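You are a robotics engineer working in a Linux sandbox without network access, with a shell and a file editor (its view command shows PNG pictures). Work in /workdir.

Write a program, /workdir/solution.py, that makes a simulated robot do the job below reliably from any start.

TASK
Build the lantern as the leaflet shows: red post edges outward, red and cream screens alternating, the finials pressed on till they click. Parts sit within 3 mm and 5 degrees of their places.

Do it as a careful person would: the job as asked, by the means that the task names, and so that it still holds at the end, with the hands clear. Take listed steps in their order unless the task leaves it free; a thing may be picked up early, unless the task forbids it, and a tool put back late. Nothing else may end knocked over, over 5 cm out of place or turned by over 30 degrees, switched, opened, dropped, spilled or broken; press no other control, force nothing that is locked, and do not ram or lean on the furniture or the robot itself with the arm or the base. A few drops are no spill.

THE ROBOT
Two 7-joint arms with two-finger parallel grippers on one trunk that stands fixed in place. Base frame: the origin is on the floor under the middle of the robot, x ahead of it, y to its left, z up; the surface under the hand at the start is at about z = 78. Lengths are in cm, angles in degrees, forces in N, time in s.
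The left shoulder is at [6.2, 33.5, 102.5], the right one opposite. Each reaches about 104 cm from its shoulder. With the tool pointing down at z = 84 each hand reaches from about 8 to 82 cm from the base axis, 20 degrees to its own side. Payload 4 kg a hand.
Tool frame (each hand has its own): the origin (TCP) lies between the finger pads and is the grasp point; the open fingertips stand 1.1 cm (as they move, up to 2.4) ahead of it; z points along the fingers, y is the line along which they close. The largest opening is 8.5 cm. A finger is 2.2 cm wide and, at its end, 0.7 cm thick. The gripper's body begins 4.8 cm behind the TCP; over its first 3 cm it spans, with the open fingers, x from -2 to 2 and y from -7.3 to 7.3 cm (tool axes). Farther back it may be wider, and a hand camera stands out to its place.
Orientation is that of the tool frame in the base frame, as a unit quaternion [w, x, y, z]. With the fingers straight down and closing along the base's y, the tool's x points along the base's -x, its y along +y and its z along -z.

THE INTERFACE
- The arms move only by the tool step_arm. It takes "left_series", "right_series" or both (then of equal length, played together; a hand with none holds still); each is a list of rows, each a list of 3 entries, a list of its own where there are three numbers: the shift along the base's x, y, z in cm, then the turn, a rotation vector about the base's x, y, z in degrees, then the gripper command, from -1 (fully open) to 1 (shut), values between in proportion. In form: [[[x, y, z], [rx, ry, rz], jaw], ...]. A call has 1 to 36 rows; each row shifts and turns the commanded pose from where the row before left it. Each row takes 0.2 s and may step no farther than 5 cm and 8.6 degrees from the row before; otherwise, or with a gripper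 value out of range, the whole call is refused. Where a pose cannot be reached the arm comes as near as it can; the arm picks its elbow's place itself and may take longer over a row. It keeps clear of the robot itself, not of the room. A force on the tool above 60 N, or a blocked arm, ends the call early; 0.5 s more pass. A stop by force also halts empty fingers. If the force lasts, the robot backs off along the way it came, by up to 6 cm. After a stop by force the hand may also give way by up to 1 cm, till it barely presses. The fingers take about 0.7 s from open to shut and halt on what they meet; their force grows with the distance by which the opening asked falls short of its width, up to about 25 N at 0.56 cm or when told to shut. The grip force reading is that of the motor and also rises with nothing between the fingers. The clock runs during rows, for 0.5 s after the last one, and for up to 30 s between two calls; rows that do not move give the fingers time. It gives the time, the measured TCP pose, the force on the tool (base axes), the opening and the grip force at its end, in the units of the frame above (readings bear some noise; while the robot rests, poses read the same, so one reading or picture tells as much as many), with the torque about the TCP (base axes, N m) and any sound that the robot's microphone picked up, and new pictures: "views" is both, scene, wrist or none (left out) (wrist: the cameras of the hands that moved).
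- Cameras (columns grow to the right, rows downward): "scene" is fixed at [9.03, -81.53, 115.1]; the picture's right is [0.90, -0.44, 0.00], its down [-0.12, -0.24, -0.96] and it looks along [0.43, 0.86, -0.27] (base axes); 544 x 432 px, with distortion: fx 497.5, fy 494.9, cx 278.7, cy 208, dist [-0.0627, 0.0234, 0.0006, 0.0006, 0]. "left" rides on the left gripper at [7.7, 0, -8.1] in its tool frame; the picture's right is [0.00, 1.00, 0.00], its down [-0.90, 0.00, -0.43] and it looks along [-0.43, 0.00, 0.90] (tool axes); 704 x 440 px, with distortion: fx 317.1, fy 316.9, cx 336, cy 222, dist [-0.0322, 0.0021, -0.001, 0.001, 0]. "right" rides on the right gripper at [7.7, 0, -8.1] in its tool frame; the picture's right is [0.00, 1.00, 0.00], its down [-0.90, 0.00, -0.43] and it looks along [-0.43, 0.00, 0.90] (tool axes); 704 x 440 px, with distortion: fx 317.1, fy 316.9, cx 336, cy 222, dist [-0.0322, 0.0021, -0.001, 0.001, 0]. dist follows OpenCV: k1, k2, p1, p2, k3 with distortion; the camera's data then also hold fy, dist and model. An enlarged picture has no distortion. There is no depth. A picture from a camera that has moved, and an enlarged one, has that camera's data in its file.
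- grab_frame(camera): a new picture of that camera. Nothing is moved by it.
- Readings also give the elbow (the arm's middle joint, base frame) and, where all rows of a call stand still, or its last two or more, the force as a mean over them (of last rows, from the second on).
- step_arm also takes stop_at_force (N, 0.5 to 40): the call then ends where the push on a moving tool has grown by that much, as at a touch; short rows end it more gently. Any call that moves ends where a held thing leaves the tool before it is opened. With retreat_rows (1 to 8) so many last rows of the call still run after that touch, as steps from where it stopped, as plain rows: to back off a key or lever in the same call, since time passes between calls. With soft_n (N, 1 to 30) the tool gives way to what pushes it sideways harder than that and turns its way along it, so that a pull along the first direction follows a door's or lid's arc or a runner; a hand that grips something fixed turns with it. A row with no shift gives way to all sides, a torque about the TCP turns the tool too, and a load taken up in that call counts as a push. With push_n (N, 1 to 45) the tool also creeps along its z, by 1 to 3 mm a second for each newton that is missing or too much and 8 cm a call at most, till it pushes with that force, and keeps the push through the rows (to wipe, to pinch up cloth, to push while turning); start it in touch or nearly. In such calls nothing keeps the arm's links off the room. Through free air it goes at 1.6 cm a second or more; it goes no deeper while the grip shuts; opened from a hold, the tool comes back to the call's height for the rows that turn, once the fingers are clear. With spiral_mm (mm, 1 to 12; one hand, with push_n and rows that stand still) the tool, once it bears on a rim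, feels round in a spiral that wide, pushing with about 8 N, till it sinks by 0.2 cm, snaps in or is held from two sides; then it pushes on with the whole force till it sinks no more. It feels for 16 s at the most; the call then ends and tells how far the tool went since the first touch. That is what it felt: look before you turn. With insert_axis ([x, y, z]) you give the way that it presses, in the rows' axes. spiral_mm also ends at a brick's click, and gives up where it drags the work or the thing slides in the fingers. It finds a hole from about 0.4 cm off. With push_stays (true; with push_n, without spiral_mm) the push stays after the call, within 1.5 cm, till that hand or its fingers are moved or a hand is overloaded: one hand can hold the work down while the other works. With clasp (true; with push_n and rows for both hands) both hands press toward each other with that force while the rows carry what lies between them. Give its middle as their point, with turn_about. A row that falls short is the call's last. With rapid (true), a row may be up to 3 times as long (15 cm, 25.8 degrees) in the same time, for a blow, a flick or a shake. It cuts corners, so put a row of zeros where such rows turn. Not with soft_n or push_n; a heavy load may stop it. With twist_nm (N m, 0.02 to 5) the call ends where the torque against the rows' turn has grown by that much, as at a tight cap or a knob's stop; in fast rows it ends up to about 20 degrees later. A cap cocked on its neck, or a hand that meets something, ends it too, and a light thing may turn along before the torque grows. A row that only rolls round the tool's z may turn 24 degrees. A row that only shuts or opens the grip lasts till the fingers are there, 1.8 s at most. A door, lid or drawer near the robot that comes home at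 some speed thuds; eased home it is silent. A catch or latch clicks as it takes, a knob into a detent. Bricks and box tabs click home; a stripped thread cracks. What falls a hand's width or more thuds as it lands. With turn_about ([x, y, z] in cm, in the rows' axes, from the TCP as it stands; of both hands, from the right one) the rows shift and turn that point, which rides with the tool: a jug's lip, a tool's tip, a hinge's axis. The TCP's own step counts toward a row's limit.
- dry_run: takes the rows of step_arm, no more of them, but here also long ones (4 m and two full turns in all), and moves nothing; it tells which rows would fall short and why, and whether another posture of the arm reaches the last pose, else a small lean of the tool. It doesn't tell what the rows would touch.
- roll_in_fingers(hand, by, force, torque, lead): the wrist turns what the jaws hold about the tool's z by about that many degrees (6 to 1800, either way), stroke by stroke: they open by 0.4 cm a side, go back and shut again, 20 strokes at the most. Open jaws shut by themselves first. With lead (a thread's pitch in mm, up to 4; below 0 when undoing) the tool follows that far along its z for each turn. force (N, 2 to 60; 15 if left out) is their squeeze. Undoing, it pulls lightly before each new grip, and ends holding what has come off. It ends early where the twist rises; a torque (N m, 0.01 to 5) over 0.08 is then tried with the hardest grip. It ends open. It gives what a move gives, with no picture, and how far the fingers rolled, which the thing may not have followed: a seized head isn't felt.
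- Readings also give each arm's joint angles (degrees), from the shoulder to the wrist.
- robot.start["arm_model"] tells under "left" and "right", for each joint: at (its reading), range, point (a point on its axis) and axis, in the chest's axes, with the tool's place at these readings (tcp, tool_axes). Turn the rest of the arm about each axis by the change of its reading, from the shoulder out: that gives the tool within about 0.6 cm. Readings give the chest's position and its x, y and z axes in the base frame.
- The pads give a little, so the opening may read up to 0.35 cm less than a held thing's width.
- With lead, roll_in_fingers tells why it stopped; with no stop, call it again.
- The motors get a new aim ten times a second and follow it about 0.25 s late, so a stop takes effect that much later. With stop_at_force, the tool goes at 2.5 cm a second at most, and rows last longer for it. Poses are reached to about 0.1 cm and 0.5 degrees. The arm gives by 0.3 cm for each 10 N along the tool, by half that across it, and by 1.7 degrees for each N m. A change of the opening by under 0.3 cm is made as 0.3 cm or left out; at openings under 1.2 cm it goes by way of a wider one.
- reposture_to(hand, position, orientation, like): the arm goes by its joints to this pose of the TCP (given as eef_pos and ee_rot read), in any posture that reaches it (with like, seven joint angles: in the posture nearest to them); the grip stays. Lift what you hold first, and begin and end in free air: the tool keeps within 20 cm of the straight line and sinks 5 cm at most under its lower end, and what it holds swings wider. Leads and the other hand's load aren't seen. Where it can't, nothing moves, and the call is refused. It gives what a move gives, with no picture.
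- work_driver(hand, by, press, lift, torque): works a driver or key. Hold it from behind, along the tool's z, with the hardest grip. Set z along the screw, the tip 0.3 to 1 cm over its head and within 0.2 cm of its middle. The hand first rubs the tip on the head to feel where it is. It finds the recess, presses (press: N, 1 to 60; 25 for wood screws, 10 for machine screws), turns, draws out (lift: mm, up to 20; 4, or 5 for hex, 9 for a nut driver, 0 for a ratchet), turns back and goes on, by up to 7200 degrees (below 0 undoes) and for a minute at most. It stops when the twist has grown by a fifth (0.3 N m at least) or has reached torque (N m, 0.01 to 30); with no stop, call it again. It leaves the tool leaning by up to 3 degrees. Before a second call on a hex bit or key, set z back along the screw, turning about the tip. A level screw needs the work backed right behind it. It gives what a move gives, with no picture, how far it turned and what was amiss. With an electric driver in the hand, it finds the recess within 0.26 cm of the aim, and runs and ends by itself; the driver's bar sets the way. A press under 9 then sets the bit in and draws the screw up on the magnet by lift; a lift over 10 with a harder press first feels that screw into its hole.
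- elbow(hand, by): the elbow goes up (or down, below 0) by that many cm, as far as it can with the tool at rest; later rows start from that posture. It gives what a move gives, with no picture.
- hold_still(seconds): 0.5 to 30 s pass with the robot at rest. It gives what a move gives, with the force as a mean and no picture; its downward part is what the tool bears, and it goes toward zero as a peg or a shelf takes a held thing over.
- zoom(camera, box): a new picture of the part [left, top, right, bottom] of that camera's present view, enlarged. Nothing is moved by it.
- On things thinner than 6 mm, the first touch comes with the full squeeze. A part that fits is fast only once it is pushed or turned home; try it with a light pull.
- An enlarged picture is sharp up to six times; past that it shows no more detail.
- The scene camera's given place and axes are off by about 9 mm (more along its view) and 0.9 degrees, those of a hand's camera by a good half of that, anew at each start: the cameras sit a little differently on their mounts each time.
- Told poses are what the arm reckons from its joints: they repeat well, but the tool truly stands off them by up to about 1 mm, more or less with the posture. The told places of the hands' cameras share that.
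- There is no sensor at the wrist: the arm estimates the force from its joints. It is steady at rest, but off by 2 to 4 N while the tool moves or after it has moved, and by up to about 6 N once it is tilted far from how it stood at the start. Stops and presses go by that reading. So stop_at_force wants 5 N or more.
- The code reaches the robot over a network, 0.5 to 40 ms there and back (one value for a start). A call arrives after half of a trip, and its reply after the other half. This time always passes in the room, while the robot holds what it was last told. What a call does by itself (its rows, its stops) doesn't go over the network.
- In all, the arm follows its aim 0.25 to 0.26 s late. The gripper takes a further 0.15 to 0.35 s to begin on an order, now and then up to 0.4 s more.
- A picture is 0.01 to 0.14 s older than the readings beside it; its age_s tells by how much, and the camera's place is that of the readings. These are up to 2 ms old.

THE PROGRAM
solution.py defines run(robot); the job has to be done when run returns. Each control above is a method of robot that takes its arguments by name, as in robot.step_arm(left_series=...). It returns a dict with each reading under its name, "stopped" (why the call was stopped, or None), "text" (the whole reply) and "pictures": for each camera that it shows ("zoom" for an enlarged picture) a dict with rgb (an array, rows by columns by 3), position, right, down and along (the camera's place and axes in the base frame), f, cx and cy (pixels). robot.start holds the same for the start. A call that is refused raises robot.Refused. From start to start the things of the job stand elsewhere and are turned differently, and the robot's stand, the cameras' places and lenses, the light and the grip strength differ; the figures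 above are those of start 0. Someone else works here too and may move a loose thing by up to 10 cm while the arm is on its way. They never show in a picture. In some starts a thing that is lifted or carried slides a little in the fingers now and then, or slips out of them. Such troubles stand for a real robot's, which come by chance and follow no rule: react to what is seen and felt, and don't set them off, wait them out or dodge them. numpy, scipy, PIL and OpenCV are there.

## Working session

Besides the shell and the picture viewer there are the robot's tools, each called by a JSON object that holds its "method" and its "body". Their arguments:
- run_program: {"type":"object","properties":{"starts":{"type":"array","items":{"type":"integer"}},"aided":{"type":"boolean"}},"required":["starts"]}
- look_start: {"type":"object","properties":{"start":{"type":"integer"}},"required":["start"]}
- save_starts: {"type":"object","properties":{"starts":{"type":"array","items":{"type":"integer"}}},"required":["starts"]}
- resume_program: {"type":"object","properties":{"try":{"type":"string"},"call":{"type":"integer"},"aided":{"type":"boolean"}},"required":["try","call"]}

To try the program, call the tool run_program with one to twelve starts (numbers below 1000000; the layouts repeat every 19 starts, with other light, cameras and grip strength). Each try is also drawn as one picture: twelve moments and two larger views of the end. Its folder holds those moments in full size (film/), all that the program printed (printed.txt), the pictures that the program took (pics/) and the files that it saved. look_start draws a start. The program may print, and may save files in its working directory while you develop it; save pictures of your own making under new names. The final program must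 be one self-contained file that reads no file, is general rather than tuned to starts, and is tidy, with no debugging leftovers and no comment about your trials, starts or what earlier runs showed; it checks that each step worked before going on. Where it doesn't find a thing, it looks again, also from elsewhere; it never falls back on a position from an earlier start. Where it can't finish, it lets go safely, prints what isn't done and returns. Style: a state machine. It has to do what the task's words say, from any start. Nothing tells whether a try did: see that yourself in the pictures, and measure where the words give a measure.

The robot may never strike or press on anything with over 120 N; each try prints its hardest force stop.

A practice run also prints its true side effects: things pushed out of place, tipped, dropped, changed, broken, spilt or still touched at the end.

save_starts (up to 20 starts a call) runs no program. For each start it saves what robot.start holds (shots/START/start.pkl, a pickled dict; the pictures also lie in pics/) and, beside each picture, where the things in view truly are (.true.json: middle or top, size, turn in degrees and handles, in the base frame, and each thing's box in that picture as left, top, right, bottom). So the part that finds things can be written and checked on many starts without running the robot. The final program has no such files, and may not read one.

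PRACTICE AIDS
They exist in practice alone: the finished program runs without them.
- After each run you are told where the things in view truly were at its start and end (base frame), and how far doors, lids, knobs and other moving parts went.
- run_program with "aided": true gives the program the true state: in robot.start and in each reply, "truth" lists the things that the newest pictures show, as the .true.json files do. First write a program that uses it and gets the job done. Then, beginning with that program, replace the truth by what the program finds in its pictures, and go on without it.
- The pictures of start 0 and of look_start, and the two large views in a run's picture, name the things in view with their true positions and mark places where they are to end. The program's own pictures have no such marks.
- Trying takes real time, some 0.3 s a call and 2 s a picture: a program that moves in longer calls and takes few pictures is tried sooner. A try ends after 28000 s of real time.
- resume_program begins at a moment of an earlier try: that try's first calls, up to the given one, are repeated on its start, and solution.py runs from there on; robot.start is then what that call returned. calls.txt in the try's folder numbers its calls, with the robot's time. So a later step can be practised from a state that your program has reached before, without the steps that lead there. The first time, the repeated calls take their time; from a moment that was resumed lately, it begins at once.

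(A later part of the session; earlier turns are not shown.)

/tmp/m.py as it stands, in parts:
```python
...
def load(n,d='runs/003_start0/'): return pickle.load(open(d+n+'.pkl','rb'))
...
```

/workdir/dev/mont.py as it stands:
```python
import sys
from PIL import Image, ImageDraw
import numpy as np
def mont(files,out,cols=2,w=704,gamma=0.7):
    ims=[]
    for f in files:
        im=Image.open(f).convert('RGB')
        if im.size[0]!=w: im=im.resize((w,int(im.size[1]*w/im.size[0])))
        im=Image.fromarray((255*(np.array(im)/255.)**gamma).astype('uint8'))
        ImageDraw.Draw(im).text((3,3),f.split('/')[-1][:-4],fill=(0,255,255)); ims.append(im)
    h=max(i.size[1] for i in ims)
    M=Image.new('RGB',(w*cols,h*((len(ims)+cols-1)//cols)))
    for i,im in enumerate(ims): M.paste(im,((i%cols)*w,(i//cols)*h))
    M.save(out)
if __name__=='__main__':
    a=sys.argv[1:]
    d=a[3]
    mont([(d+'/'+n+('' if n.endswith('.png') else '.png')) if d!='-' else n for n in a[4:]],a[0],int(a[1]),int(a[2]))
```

View /tmp/a.png

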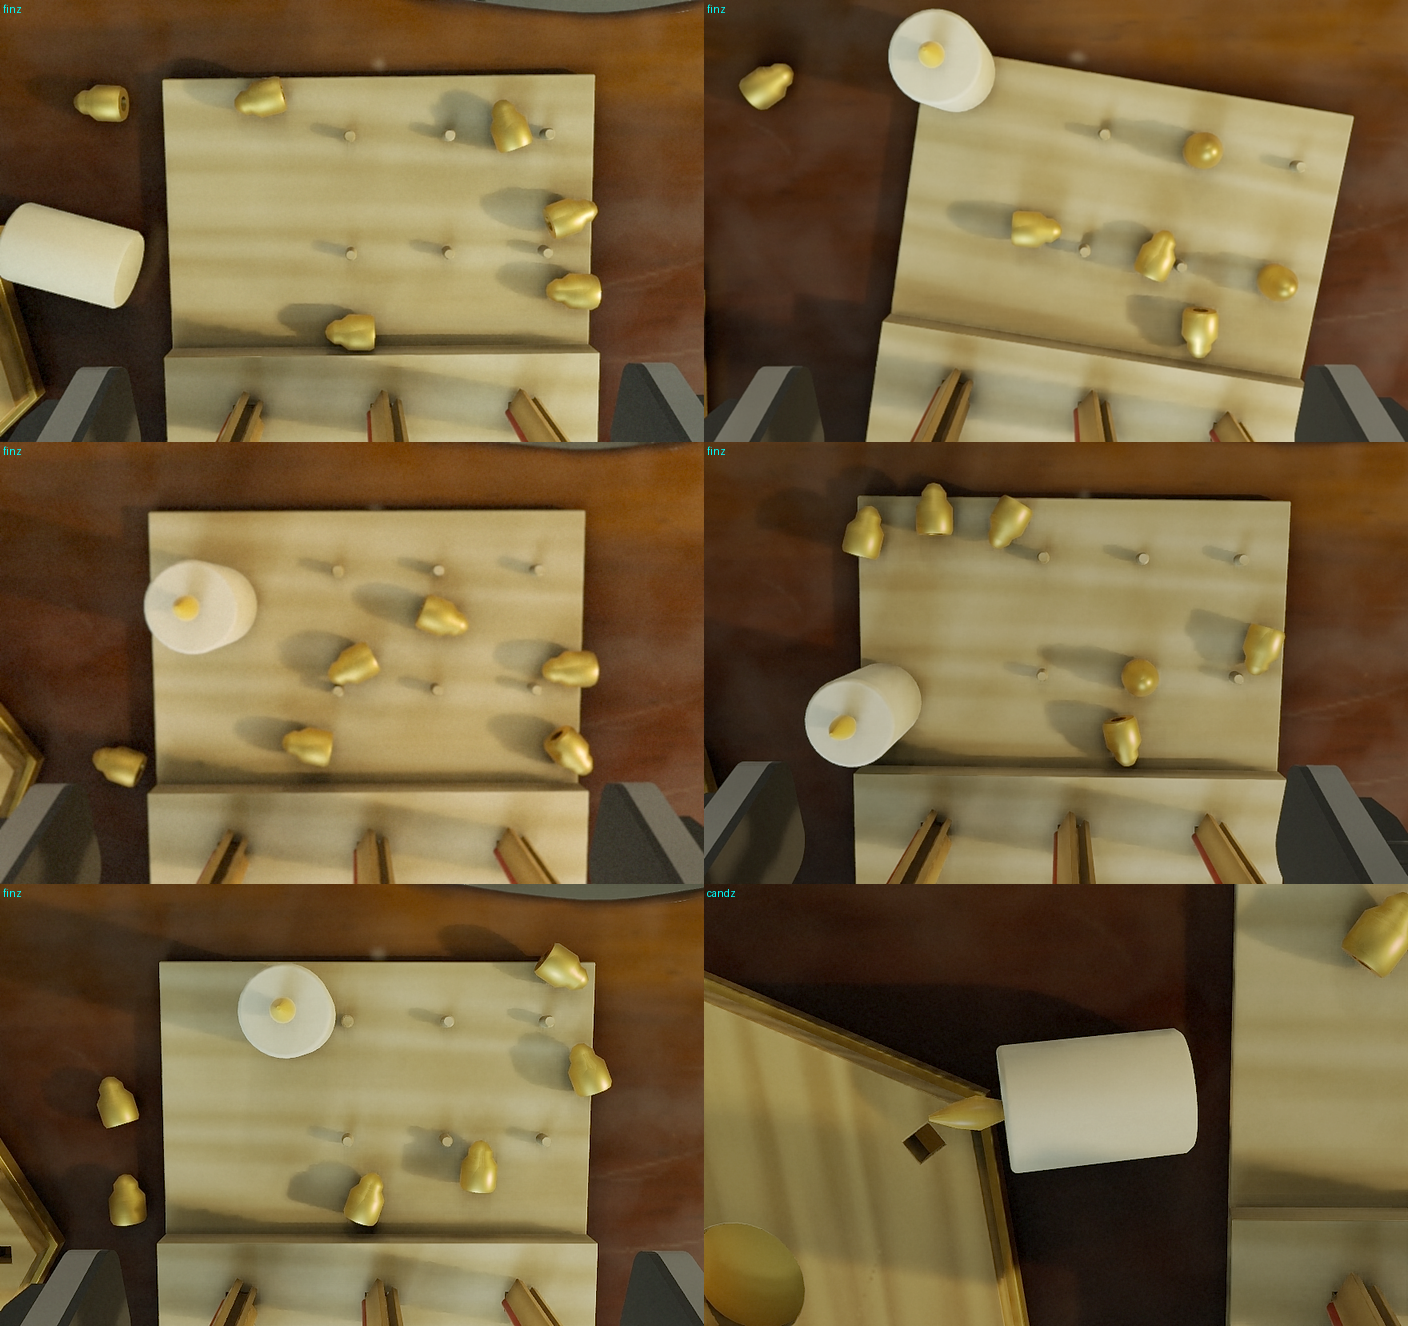

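```bash
cd /workdir && python3 -c "
import pickle,numpy as np,json,glob
np.set_printoptions(precision=3,suppress=True,linewidth=160)
s=pickle.load(open('shots/0/start.pkl','rb'))
print(s.keys())
for h in ('left','right'):
    m=s['arm_model'][h]
    for k,v in m.items(): print(h,k,np.array(v).tolist())
p=s['pictures']['left']; print({k:v for k,v in p.items() if k!='rgb'})
for i in range(19):
    s=pickle.load(open('shots/%d/start.pkl'%i,'rb'))
    print(i,s['left_eef_pos'],s['left_ee_rot'],s['left_joint angles'],s['right_eef_pos'],s['right_ee_rot'],s['right_joint angles'],s['chest position'])
"; grep -c . truth_all.txt; grep "lantern base" truth_all.txt; grep candle truth_all.txt
```

```text
dict_keys(['stopped', 'text', 'clock', 'left_eef_pos', 'left_ee_rot', 'left_wrist_force', 'left_wrist_torque', 'left_opening', 'left_gripper_force', 'left_joint angles', 'left_elbow', 'right_eef_pos', 'right_ee_rot', 'right_wrist_force', 'right_wrist_torque', 'right_opening', 'right_gripper_force', 'right_joint angles', 'right_elbow', 'chest position', 'chest axes', 'pictures', 'arm_model'])
left at [17.25, 21.38, -21.96, 70.02, 7.85, 90.01, 142.17]
left range [[-175.0, 175.0], [-126.0, 126.0], [-175.0, 175.0], [2.0, 145.0], [-175.0, 175.0], [-117.0, 117.0], [-175.0, 175.0]]
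left point [[6.0, 33.0, -12.84], [6.16, 33.51, 0.0], [13.67, 31.85, 19.59], [20.61, 29.08, 39.27], [36.69, 15.8, 39.36], [45.04, 9.29, 39.37], [45.04, 9.27, 22.62]]
left axis [[0.0, 0.0, -1.0], [0.2965, 0.955, 0.0], [0.3482, -0.1081, 0.9312], [0.6076, 0.7825, -0.1364], [0.7899, -0.6132, 0.0005], [0.6132, 0.7899, 0.0003], [0.0005, 0.0, -1.0]]
left slides [False, False, False, False, False, False, False]
left tcp [45.05, 9.27, 8.42]
left tool_axes [[-1.0, -0.0001, -0.0005], [-0.0001, 1.0, 0.0], [0.0005, 0.0, -1.0]]
right at [-42.43, 18.13, -79.09, 85.5, 17.83, 90.79, 144.17]
right range [[-175.0, 175.0], [-126.0, 126.0], [-175.0, 175.0], [2.0, 145.0], [-175.0, 175.0], [-117.0, 117.0], [-175.0, 175.0]]
right point [[6.0, -33.0, -12.84], [5.64, -33.4, 0.0], [10.04, -38.28, 19.99], [14.51, -42.21, 40.18], [31.05, -29.52, 40.71], [39.63, -23.31, 40.88], [39.66, -23.28, 24.13]]
right axis [[0.0, 0.0, 1.0], [0.6747, 0.7381, 0.0], [-0.2296, 0.2099, -0.9504], [-0.5612, 0.7693, 0.3055], [-0.8108, -0.5851, -0.0159], [-0.5852, 0.8109, -0.0007], [-0.0022, -0.0007, 1.0]]
right slides [False, False, False, False, False, False, False]
right tcp [39.69, -23.27, 9.93]
right tool_axes [[-1.0, 0.0002, -0.0022], [0.0002, 1.0, 0.0007], [0.0022, 0.0007, -1.0]]
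{'position': array([ 37.48,   9.27, 119.13]), 'right': array([0.001, 1.   , 0.   ]), 'down': array([ 0.903, -0.001,  0.43 ]), 'along': array([ 0.43 , -0.   , -0.903]), 'f': 317.1, 'cx': 336.0, 'cy': 222.0, 'fy': 316.9, 'dist': array([-0.032,  0.002, -0.001,  0.001,  0.   ]), 'model': 'radial', 'age_s': 0.041}
0 [45.05, 9.24, 110.89] [0.0, 0.0, 1.0, 0.0] [17.2, 21.4, -22.0, 70.0, 7.9, 90.0, 142.2] [39.69, -23.27, 112.41] [0.001, 0.0, 1.0, 0.0] [-42.4, 18.1, -79.1, 85.5, 17.8, 90.8, 144.2] [-0.01, 0.01, 102.5]
1 [44.94, 9.73, 110.32] [0.0, 0.0, 1.0, 0.0] [16.1, 21.0, -22.6, 71.7, 7.9, 88.8, 142.5] [47.39, -26.57, 109.03] [0.001, 0.0, 1.0, 0.001] [-36.2, 33.4, -80.0, 79.8, 32.9, 92.9, 140.0] [-0.01, 0.01, 102.48]
2 [43.21, 15.78, 106.82] [0.0, 0.0, 1.0, 0.0] [-13.0, 21.7, -54.6, 85.1, 17.7, 82.3, 137.9] [40.26, -22.29, 109.81] [0.001, 0.0, 1.0, 0.0] [-40.2, 27.1, -88.3, 88.6, 27.2, 90.4, 132.3] [0.01, -0.01, 102.49]
3 [44.02, 13.24, 107.93] [0.0, 0.0, 1.0, 0.0] [5.9, 18.8, -30.6, 80.5, 9.5, 83.3, 143.8] [46.94, -27.4, 106.5] [0.001, 0.0, 1.0, 0.0] [-38.4, 33.4, -79.1, 84.8, 32.7, 88.3, 140.4] [-0.0, -0.0, 102.49]
4 [45.54, 6.84, 104.85] [0.0, 0.0, 1.0, 0.0] [22.9, 24.1, -16.4, 76.5, 6.7, 80.4, 140.9] [45.61, -29.55, 104.13] [0.001, 0.0, 1.0, 0.0] [-43.9, 32.2, -78.9, 91.0, 31.7, 83.2, 142.8] [-0.01, -0.01, 102.46]
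5 [44.04, 13.24, 106.69] [0.0, 0.0, 1.0, 0.0] [9.1, 18.4, -25.7, 82.5, 8.0, 81.0, 145.1] [47.34, -26.81, 105.53] [0.001, 0.001, 1.0, 0.0] [-36.7, 33.3, -76.7, 85.4, 32.3, 86.5, 140.3] [0.0, 0.0, 102.47]
6 [44.83, 10.14, 109.1] [0.0, 0.0, 1.0, 0.0] [15.2, 20.8, -23.0, 74.4, 8.0, 86.5, 142.7] [40.53, -36.26, 109.46] [0.001, 0.001, 1.0, 0.0] [110.8, -35.4, 74.7, 94.2, 34.2, 95.2, 144.2] [0.0, 0.0, 102.48]
7 [45.07, 9.16, 112.25] [0.0, 0.0, 1.0, 0.0] [18.3, 21.4, -20.8, 67.3, 7.5, 92.5, 142.5] [45.43, -29.84, 102.81] [0.0, 0.0, 1.0, 0.0] [-44.5, 33.4, -79.6, 93.1, 33.2, 81.7, 141.5] [0.01, 0.01, 102.47]
8 [43.93, 13.53, 113.24] [0.0, 0.0, 1.0, 0.0] [8.5, 17.6, -27.2, 71.6, 8.0, 92.6, 145.8] [40.07, -22.64, 113.18] [0.001, 0.0, 1.0, 0.001] [-40.5, 21.2, -82.4, 83.2, 21.0, 93.5, 139.9] [-0.0, 0.0, 102.49]
9 [43.29, 15.27, 105.38] [-0.001, 0.001, 1.0, 0.0] [8.1, 16.3, -23.0, 87.3, 6.4, 77.8, 148.4] [41.24, -20.36, 111.71] [0.0, 0.001, 1.0, 0.0] [-31.4, 21.2, -74.0, 82.9, 20.3, 90.9, 138.8] [0.01, -0.01, 102.5]
10 [43.56, 14.76, 105.09] [0.0, 0.0, 1.0, 0.0] [8.3, 17.0, -23.7, 87.0, 6.9, 77.4, 147.5] [45.05, -30.43, 108.41] [0.0, 0.001, 1.0, 0.0] [-46.7, 33.1, -86.2, 85.6, 33.0, 91.6, 142.2] [0.0, 0.0, 102.47]
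11 [54.19, 3.65, 107.44] [0.0, 0.001, 1.0, 0.001] [25.0, 37.6, -15.1, 49.0, 9.2, 94.4, 143.7] [50.86, -39.25, 106.4] [0.0, 0.001, 1.0, 0.0] [31.1, 28.1, 64.3, 80.5, -25.2, 86.8, -148.3] [0.01, -0.02, 102.48]
12 [44.17, 12.68, 109.09] [-0.001, 0.0, 1.0, 0.0] [12.2, 18.1, -22.5, 78.0, 6.8, 85.4, 145.8] [44.85, -30.72, 106.39] [0.0, 0.001, 1.0, -0.001] [-47.7, 34.8, -87.4, 89.0, 34.8, 89.3, 140.3] [-0.01, -0.01, 102.49]
13 [52.31, 14.76, 103.01] [0.0, 0.0, 1.0, 0.0] [-2.1, 32.5, -41.8, 73.4, 21.2, 81.8, 141.8] [50.21, -37.57, 104.11] [0.001, 0.0, 1.0, 0.0] [29.0, 24.2, 53.0, 85.3, -19.4, 80.0, -155.1] [-0.01, 0.01, 102.49]
14 [52.28, 14.91, 102.86] [0.0, 0.0, 1.0, 0.0] [-0.5, 31.4, -38.0, 73.9, 19.0, 80.9, 143.6] [44.42, -31.35, 109.38] [0.0, 0.0, 1.0, 0.0] [-49.2, 30.5, -85.3, 85.1, 30.5, 91.8, 145.8] [0.0, 0.01, 102.48]
15 [45.28, 8.08, 103.79] [-0.001, 0.0, 1.0, 0.0] [17.2, 24.0, -23.1, 79.6, 9.3, 78.3, 139.6] [40.45, -21.9, 113.02] [0.001, 0.001, 1.0, 0.0] [-37.6, 21.2, -80.1, 82.6, 21.0, 93.2, 139.4] [-0.01, -0.02, 102.48]
16 [45.27, 8.02, 112.11] [0.0, 0.0, 1.0, 0.0] [23.3, 21.9, -14.7, 66.1, 5.5, 92.6, 143.2] [46.65, -27.89, 108.21] [0.0, 0.0, 1.0, 0.001] [-39.9, 34.6, -83.7, 82.7, 34.4, 92.4, 139.2] [0.01, -0.0, 102.47]
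17 [45.21, 8.38, 108.66] [0.0, 0.0, 1.0, 0.0] [18.6, 22.3, -21.0, 72.8, 7.8, 86.3, 141.4] [42.62, -33.75, 112.12] [0.001, 0.001, 1.0, 0.0] [118.4, -32.9, 79.7, 86.7, 32.7, 98.3, 144.7] [-0.02, -0.0, 102.46]
18 [42.71, 17.02, 111.01] [0.001, 0.0, 1.0, 0.0] [-18.3, 21.0, -61.5, 80.0, 18.4, 89.6, 138.4] [41.65, -19.59, 110.21] [0.003, -0.001, 1.0, -0.002] [-18.5, 14.8, -51.4, 84.9, 11.9, 85.7, 147.3] [-0.0, -0.01, 102.5]
323
    lantern base [44.6, -2.9, 79.3] [20.4, 17.7, 2.7] 13.0 0 [78.0, 80.7] 
    lantern base [52.5, -8.2, 79.3] [20.4, 17.7, 2.7] 178.0 0 [78.0, 80.7] 
    lantern base [41.6, -2.2, 79.3] [20.4, 17.7, 2.7] 87.0 0 [78.0, 80.7] 
    lantern base [51.7, -0.9, 79.3] [20.4, 17.7, 2.7] -95.0 0 [78.0, 80.7] 
    lantern base [47.3, -2.3, 79.3] [20.4, 17.7, 2.7] 7.0 0 [78.0, 80.7] 
    lantern base [44.8, -2.2, 79.3] [20.4, 17.7, 2.7] -83.0 0 [78.0, 80.7] 
    lantern base [50.1, -6.9, 79.3] [20.4, 17.7, 2.7] -89.0 0 [78.0, 80.7] 
    lantern base [50.8, -0.3, 79.3] [20.4, 17.7, 2.7] 13.0 0 [78.0, 80.7] 
    lantern base [55.0, -1.8, 79.3] [20.4, 17.7, 2.7] 16.0 0 [78.0, 80.7] 
    lantern base [51.1, -2.1, 79.3] [20.4, 17.7, 2.7] 14.0 0 [78.0, 80.7] 
    lantern base [68.2, -6.7, 79.3] [20.4, 17.7, 2.7] 108.0 0 [78.0, 80.7] 
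    lantern base [39.2, -9.1, 79.3] [20.4, 17.7, 2.7] -171.0 0 [78.0, 80.7] 
    lantern base [43.0, -1.4, 79.3] [20.4, 17.7, 2.7] -91.0 0 [78.0, 80.7] 
    lantern base [55.6, -6.6, 79.3] [20.4, 17.7, 2.7] -89.0 0 [78.0, 80.7] 
    lantern base [48.5, -2.0, 79.3] [20.4, 17.7, 2.7] -82.0 0 [78.0, 80.7] 
    lantern base [53.2, -1.9, 79.3] [20.4, 17.7, 2.7] 168.0 0 [78.0, 80.7] 
    lantern base [48.1, -2.1, 79.3] [20.4, 17.7, 2.7] -179.0 0 [78.0, 80.7] 
    lantern base [46.8, -6.9, 79.3] [20.4, 17.7, 2.7] 93.0 0 [78.0, 80.7] 
    lantern base [39.5, -1.2, 79.3] [20.4, 17.7, 2.7] 108.0 0 [78.0, 80.7] 
    battery candle [39.5, 8.4, 80.0] [4.0, 4.0, 8.1] -16.0 90 [77.3, 82.7] 
    battery candle [37.8, 14.6, 82.8] [4.0, 4.0, 8.1] -31.0 0 [78.8, 86.9] 
    battery candle [42.4, 17.0, 82.8] [4.0, 4.0, 8.1] -156.0 0 [78.8, 86.9] 
    battery candle [41.9, 21.9, 82.8] [4.0, 4.0, 8.1] 146.0 0 [78.8, 86.9] 
    battery candle [41.2, 8.5, 80.6] [4.0, 4.0, 8.1] 175.0 79 [77.1, 84.2] 
    battery candle [35.7, 17.4, 82.8] [4.0, 4.0, 8.1] 38.0 0 [78.8, 86.9] 
    battery candle [28.9, 5.6, 82.0] [4.0, 4.0, 8.1] -28.0 0 [78.0, 86.1] 
    battery candle [34.6, 10.4, 82.0] [4.0, 4.0, 8.1] 37.0 0 [78.0, 86.1] 
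    battery candle [44.7, 20.0, 82.8] [4.0, 4.0, 8.1] -166.0 0 [78.8, 86.9] 
    battery candle [41.5, 15.2, 82.8] [4.0, 4.0, 8.1] -173.0 0 [78.8, 86.9] 
    battery candle [52.8, 3.0, 80.0] [4.0, 4.0, 8.1] 1.0 90 [77.3, 82.7] 
    battery candle [35.9, 5.4, 82.0] [4.0, 4.0, 8.1] 93.0 0 [78.0, 86.1] 
    battery candle [32.0, 22.4, 82.8] [4.0, 4.0, 8.1] -45.0 0 [78.8, 86.9] 
    battery candle [43.7, 15.9, 82.8] [4.0, 4.0, 8.1] 137.0 0 [78.8, 86.9] 
    battery candle [34.1, 14.8, 82.8] [4.0, 4.0, 8.1] -128.0 0 [78.8, 86.9] 
    battery candle [36.4, 15.3, 82.8] [4.0, 4.0, 8.1] 11.0 0 [78.8, 86.9] 
    battery candle [32.1, 18.7, 82.8] [4.0, 4.0, 8.1] 37.0 0 [78.8, 86.9] 
    battery candle [37.7, 3.0, 80.0] [4.0, 4.0, 8.1] -178.0 90 [77.7, 82.3] 
    battery candle [38.0, 18.1, 82.8] [4.0, 4.0, 8.1] -79.0 0 [78.8, 86.9] 
```

```bash
cd /workdir && python3 dev/mont.py /tmp/a.png 2 704 - runs/004_start0/hover1.png runs/004_start0/hoverz1.png runs/005_start0/hover1.png runs/005_start0/hoverz1.png runs/005_start0/ring_hover.png runs/005_start0/ring_on.png runs/006_start0/hover3.png runs/006_start0/hover3z.png
```

```text
(no output)
```

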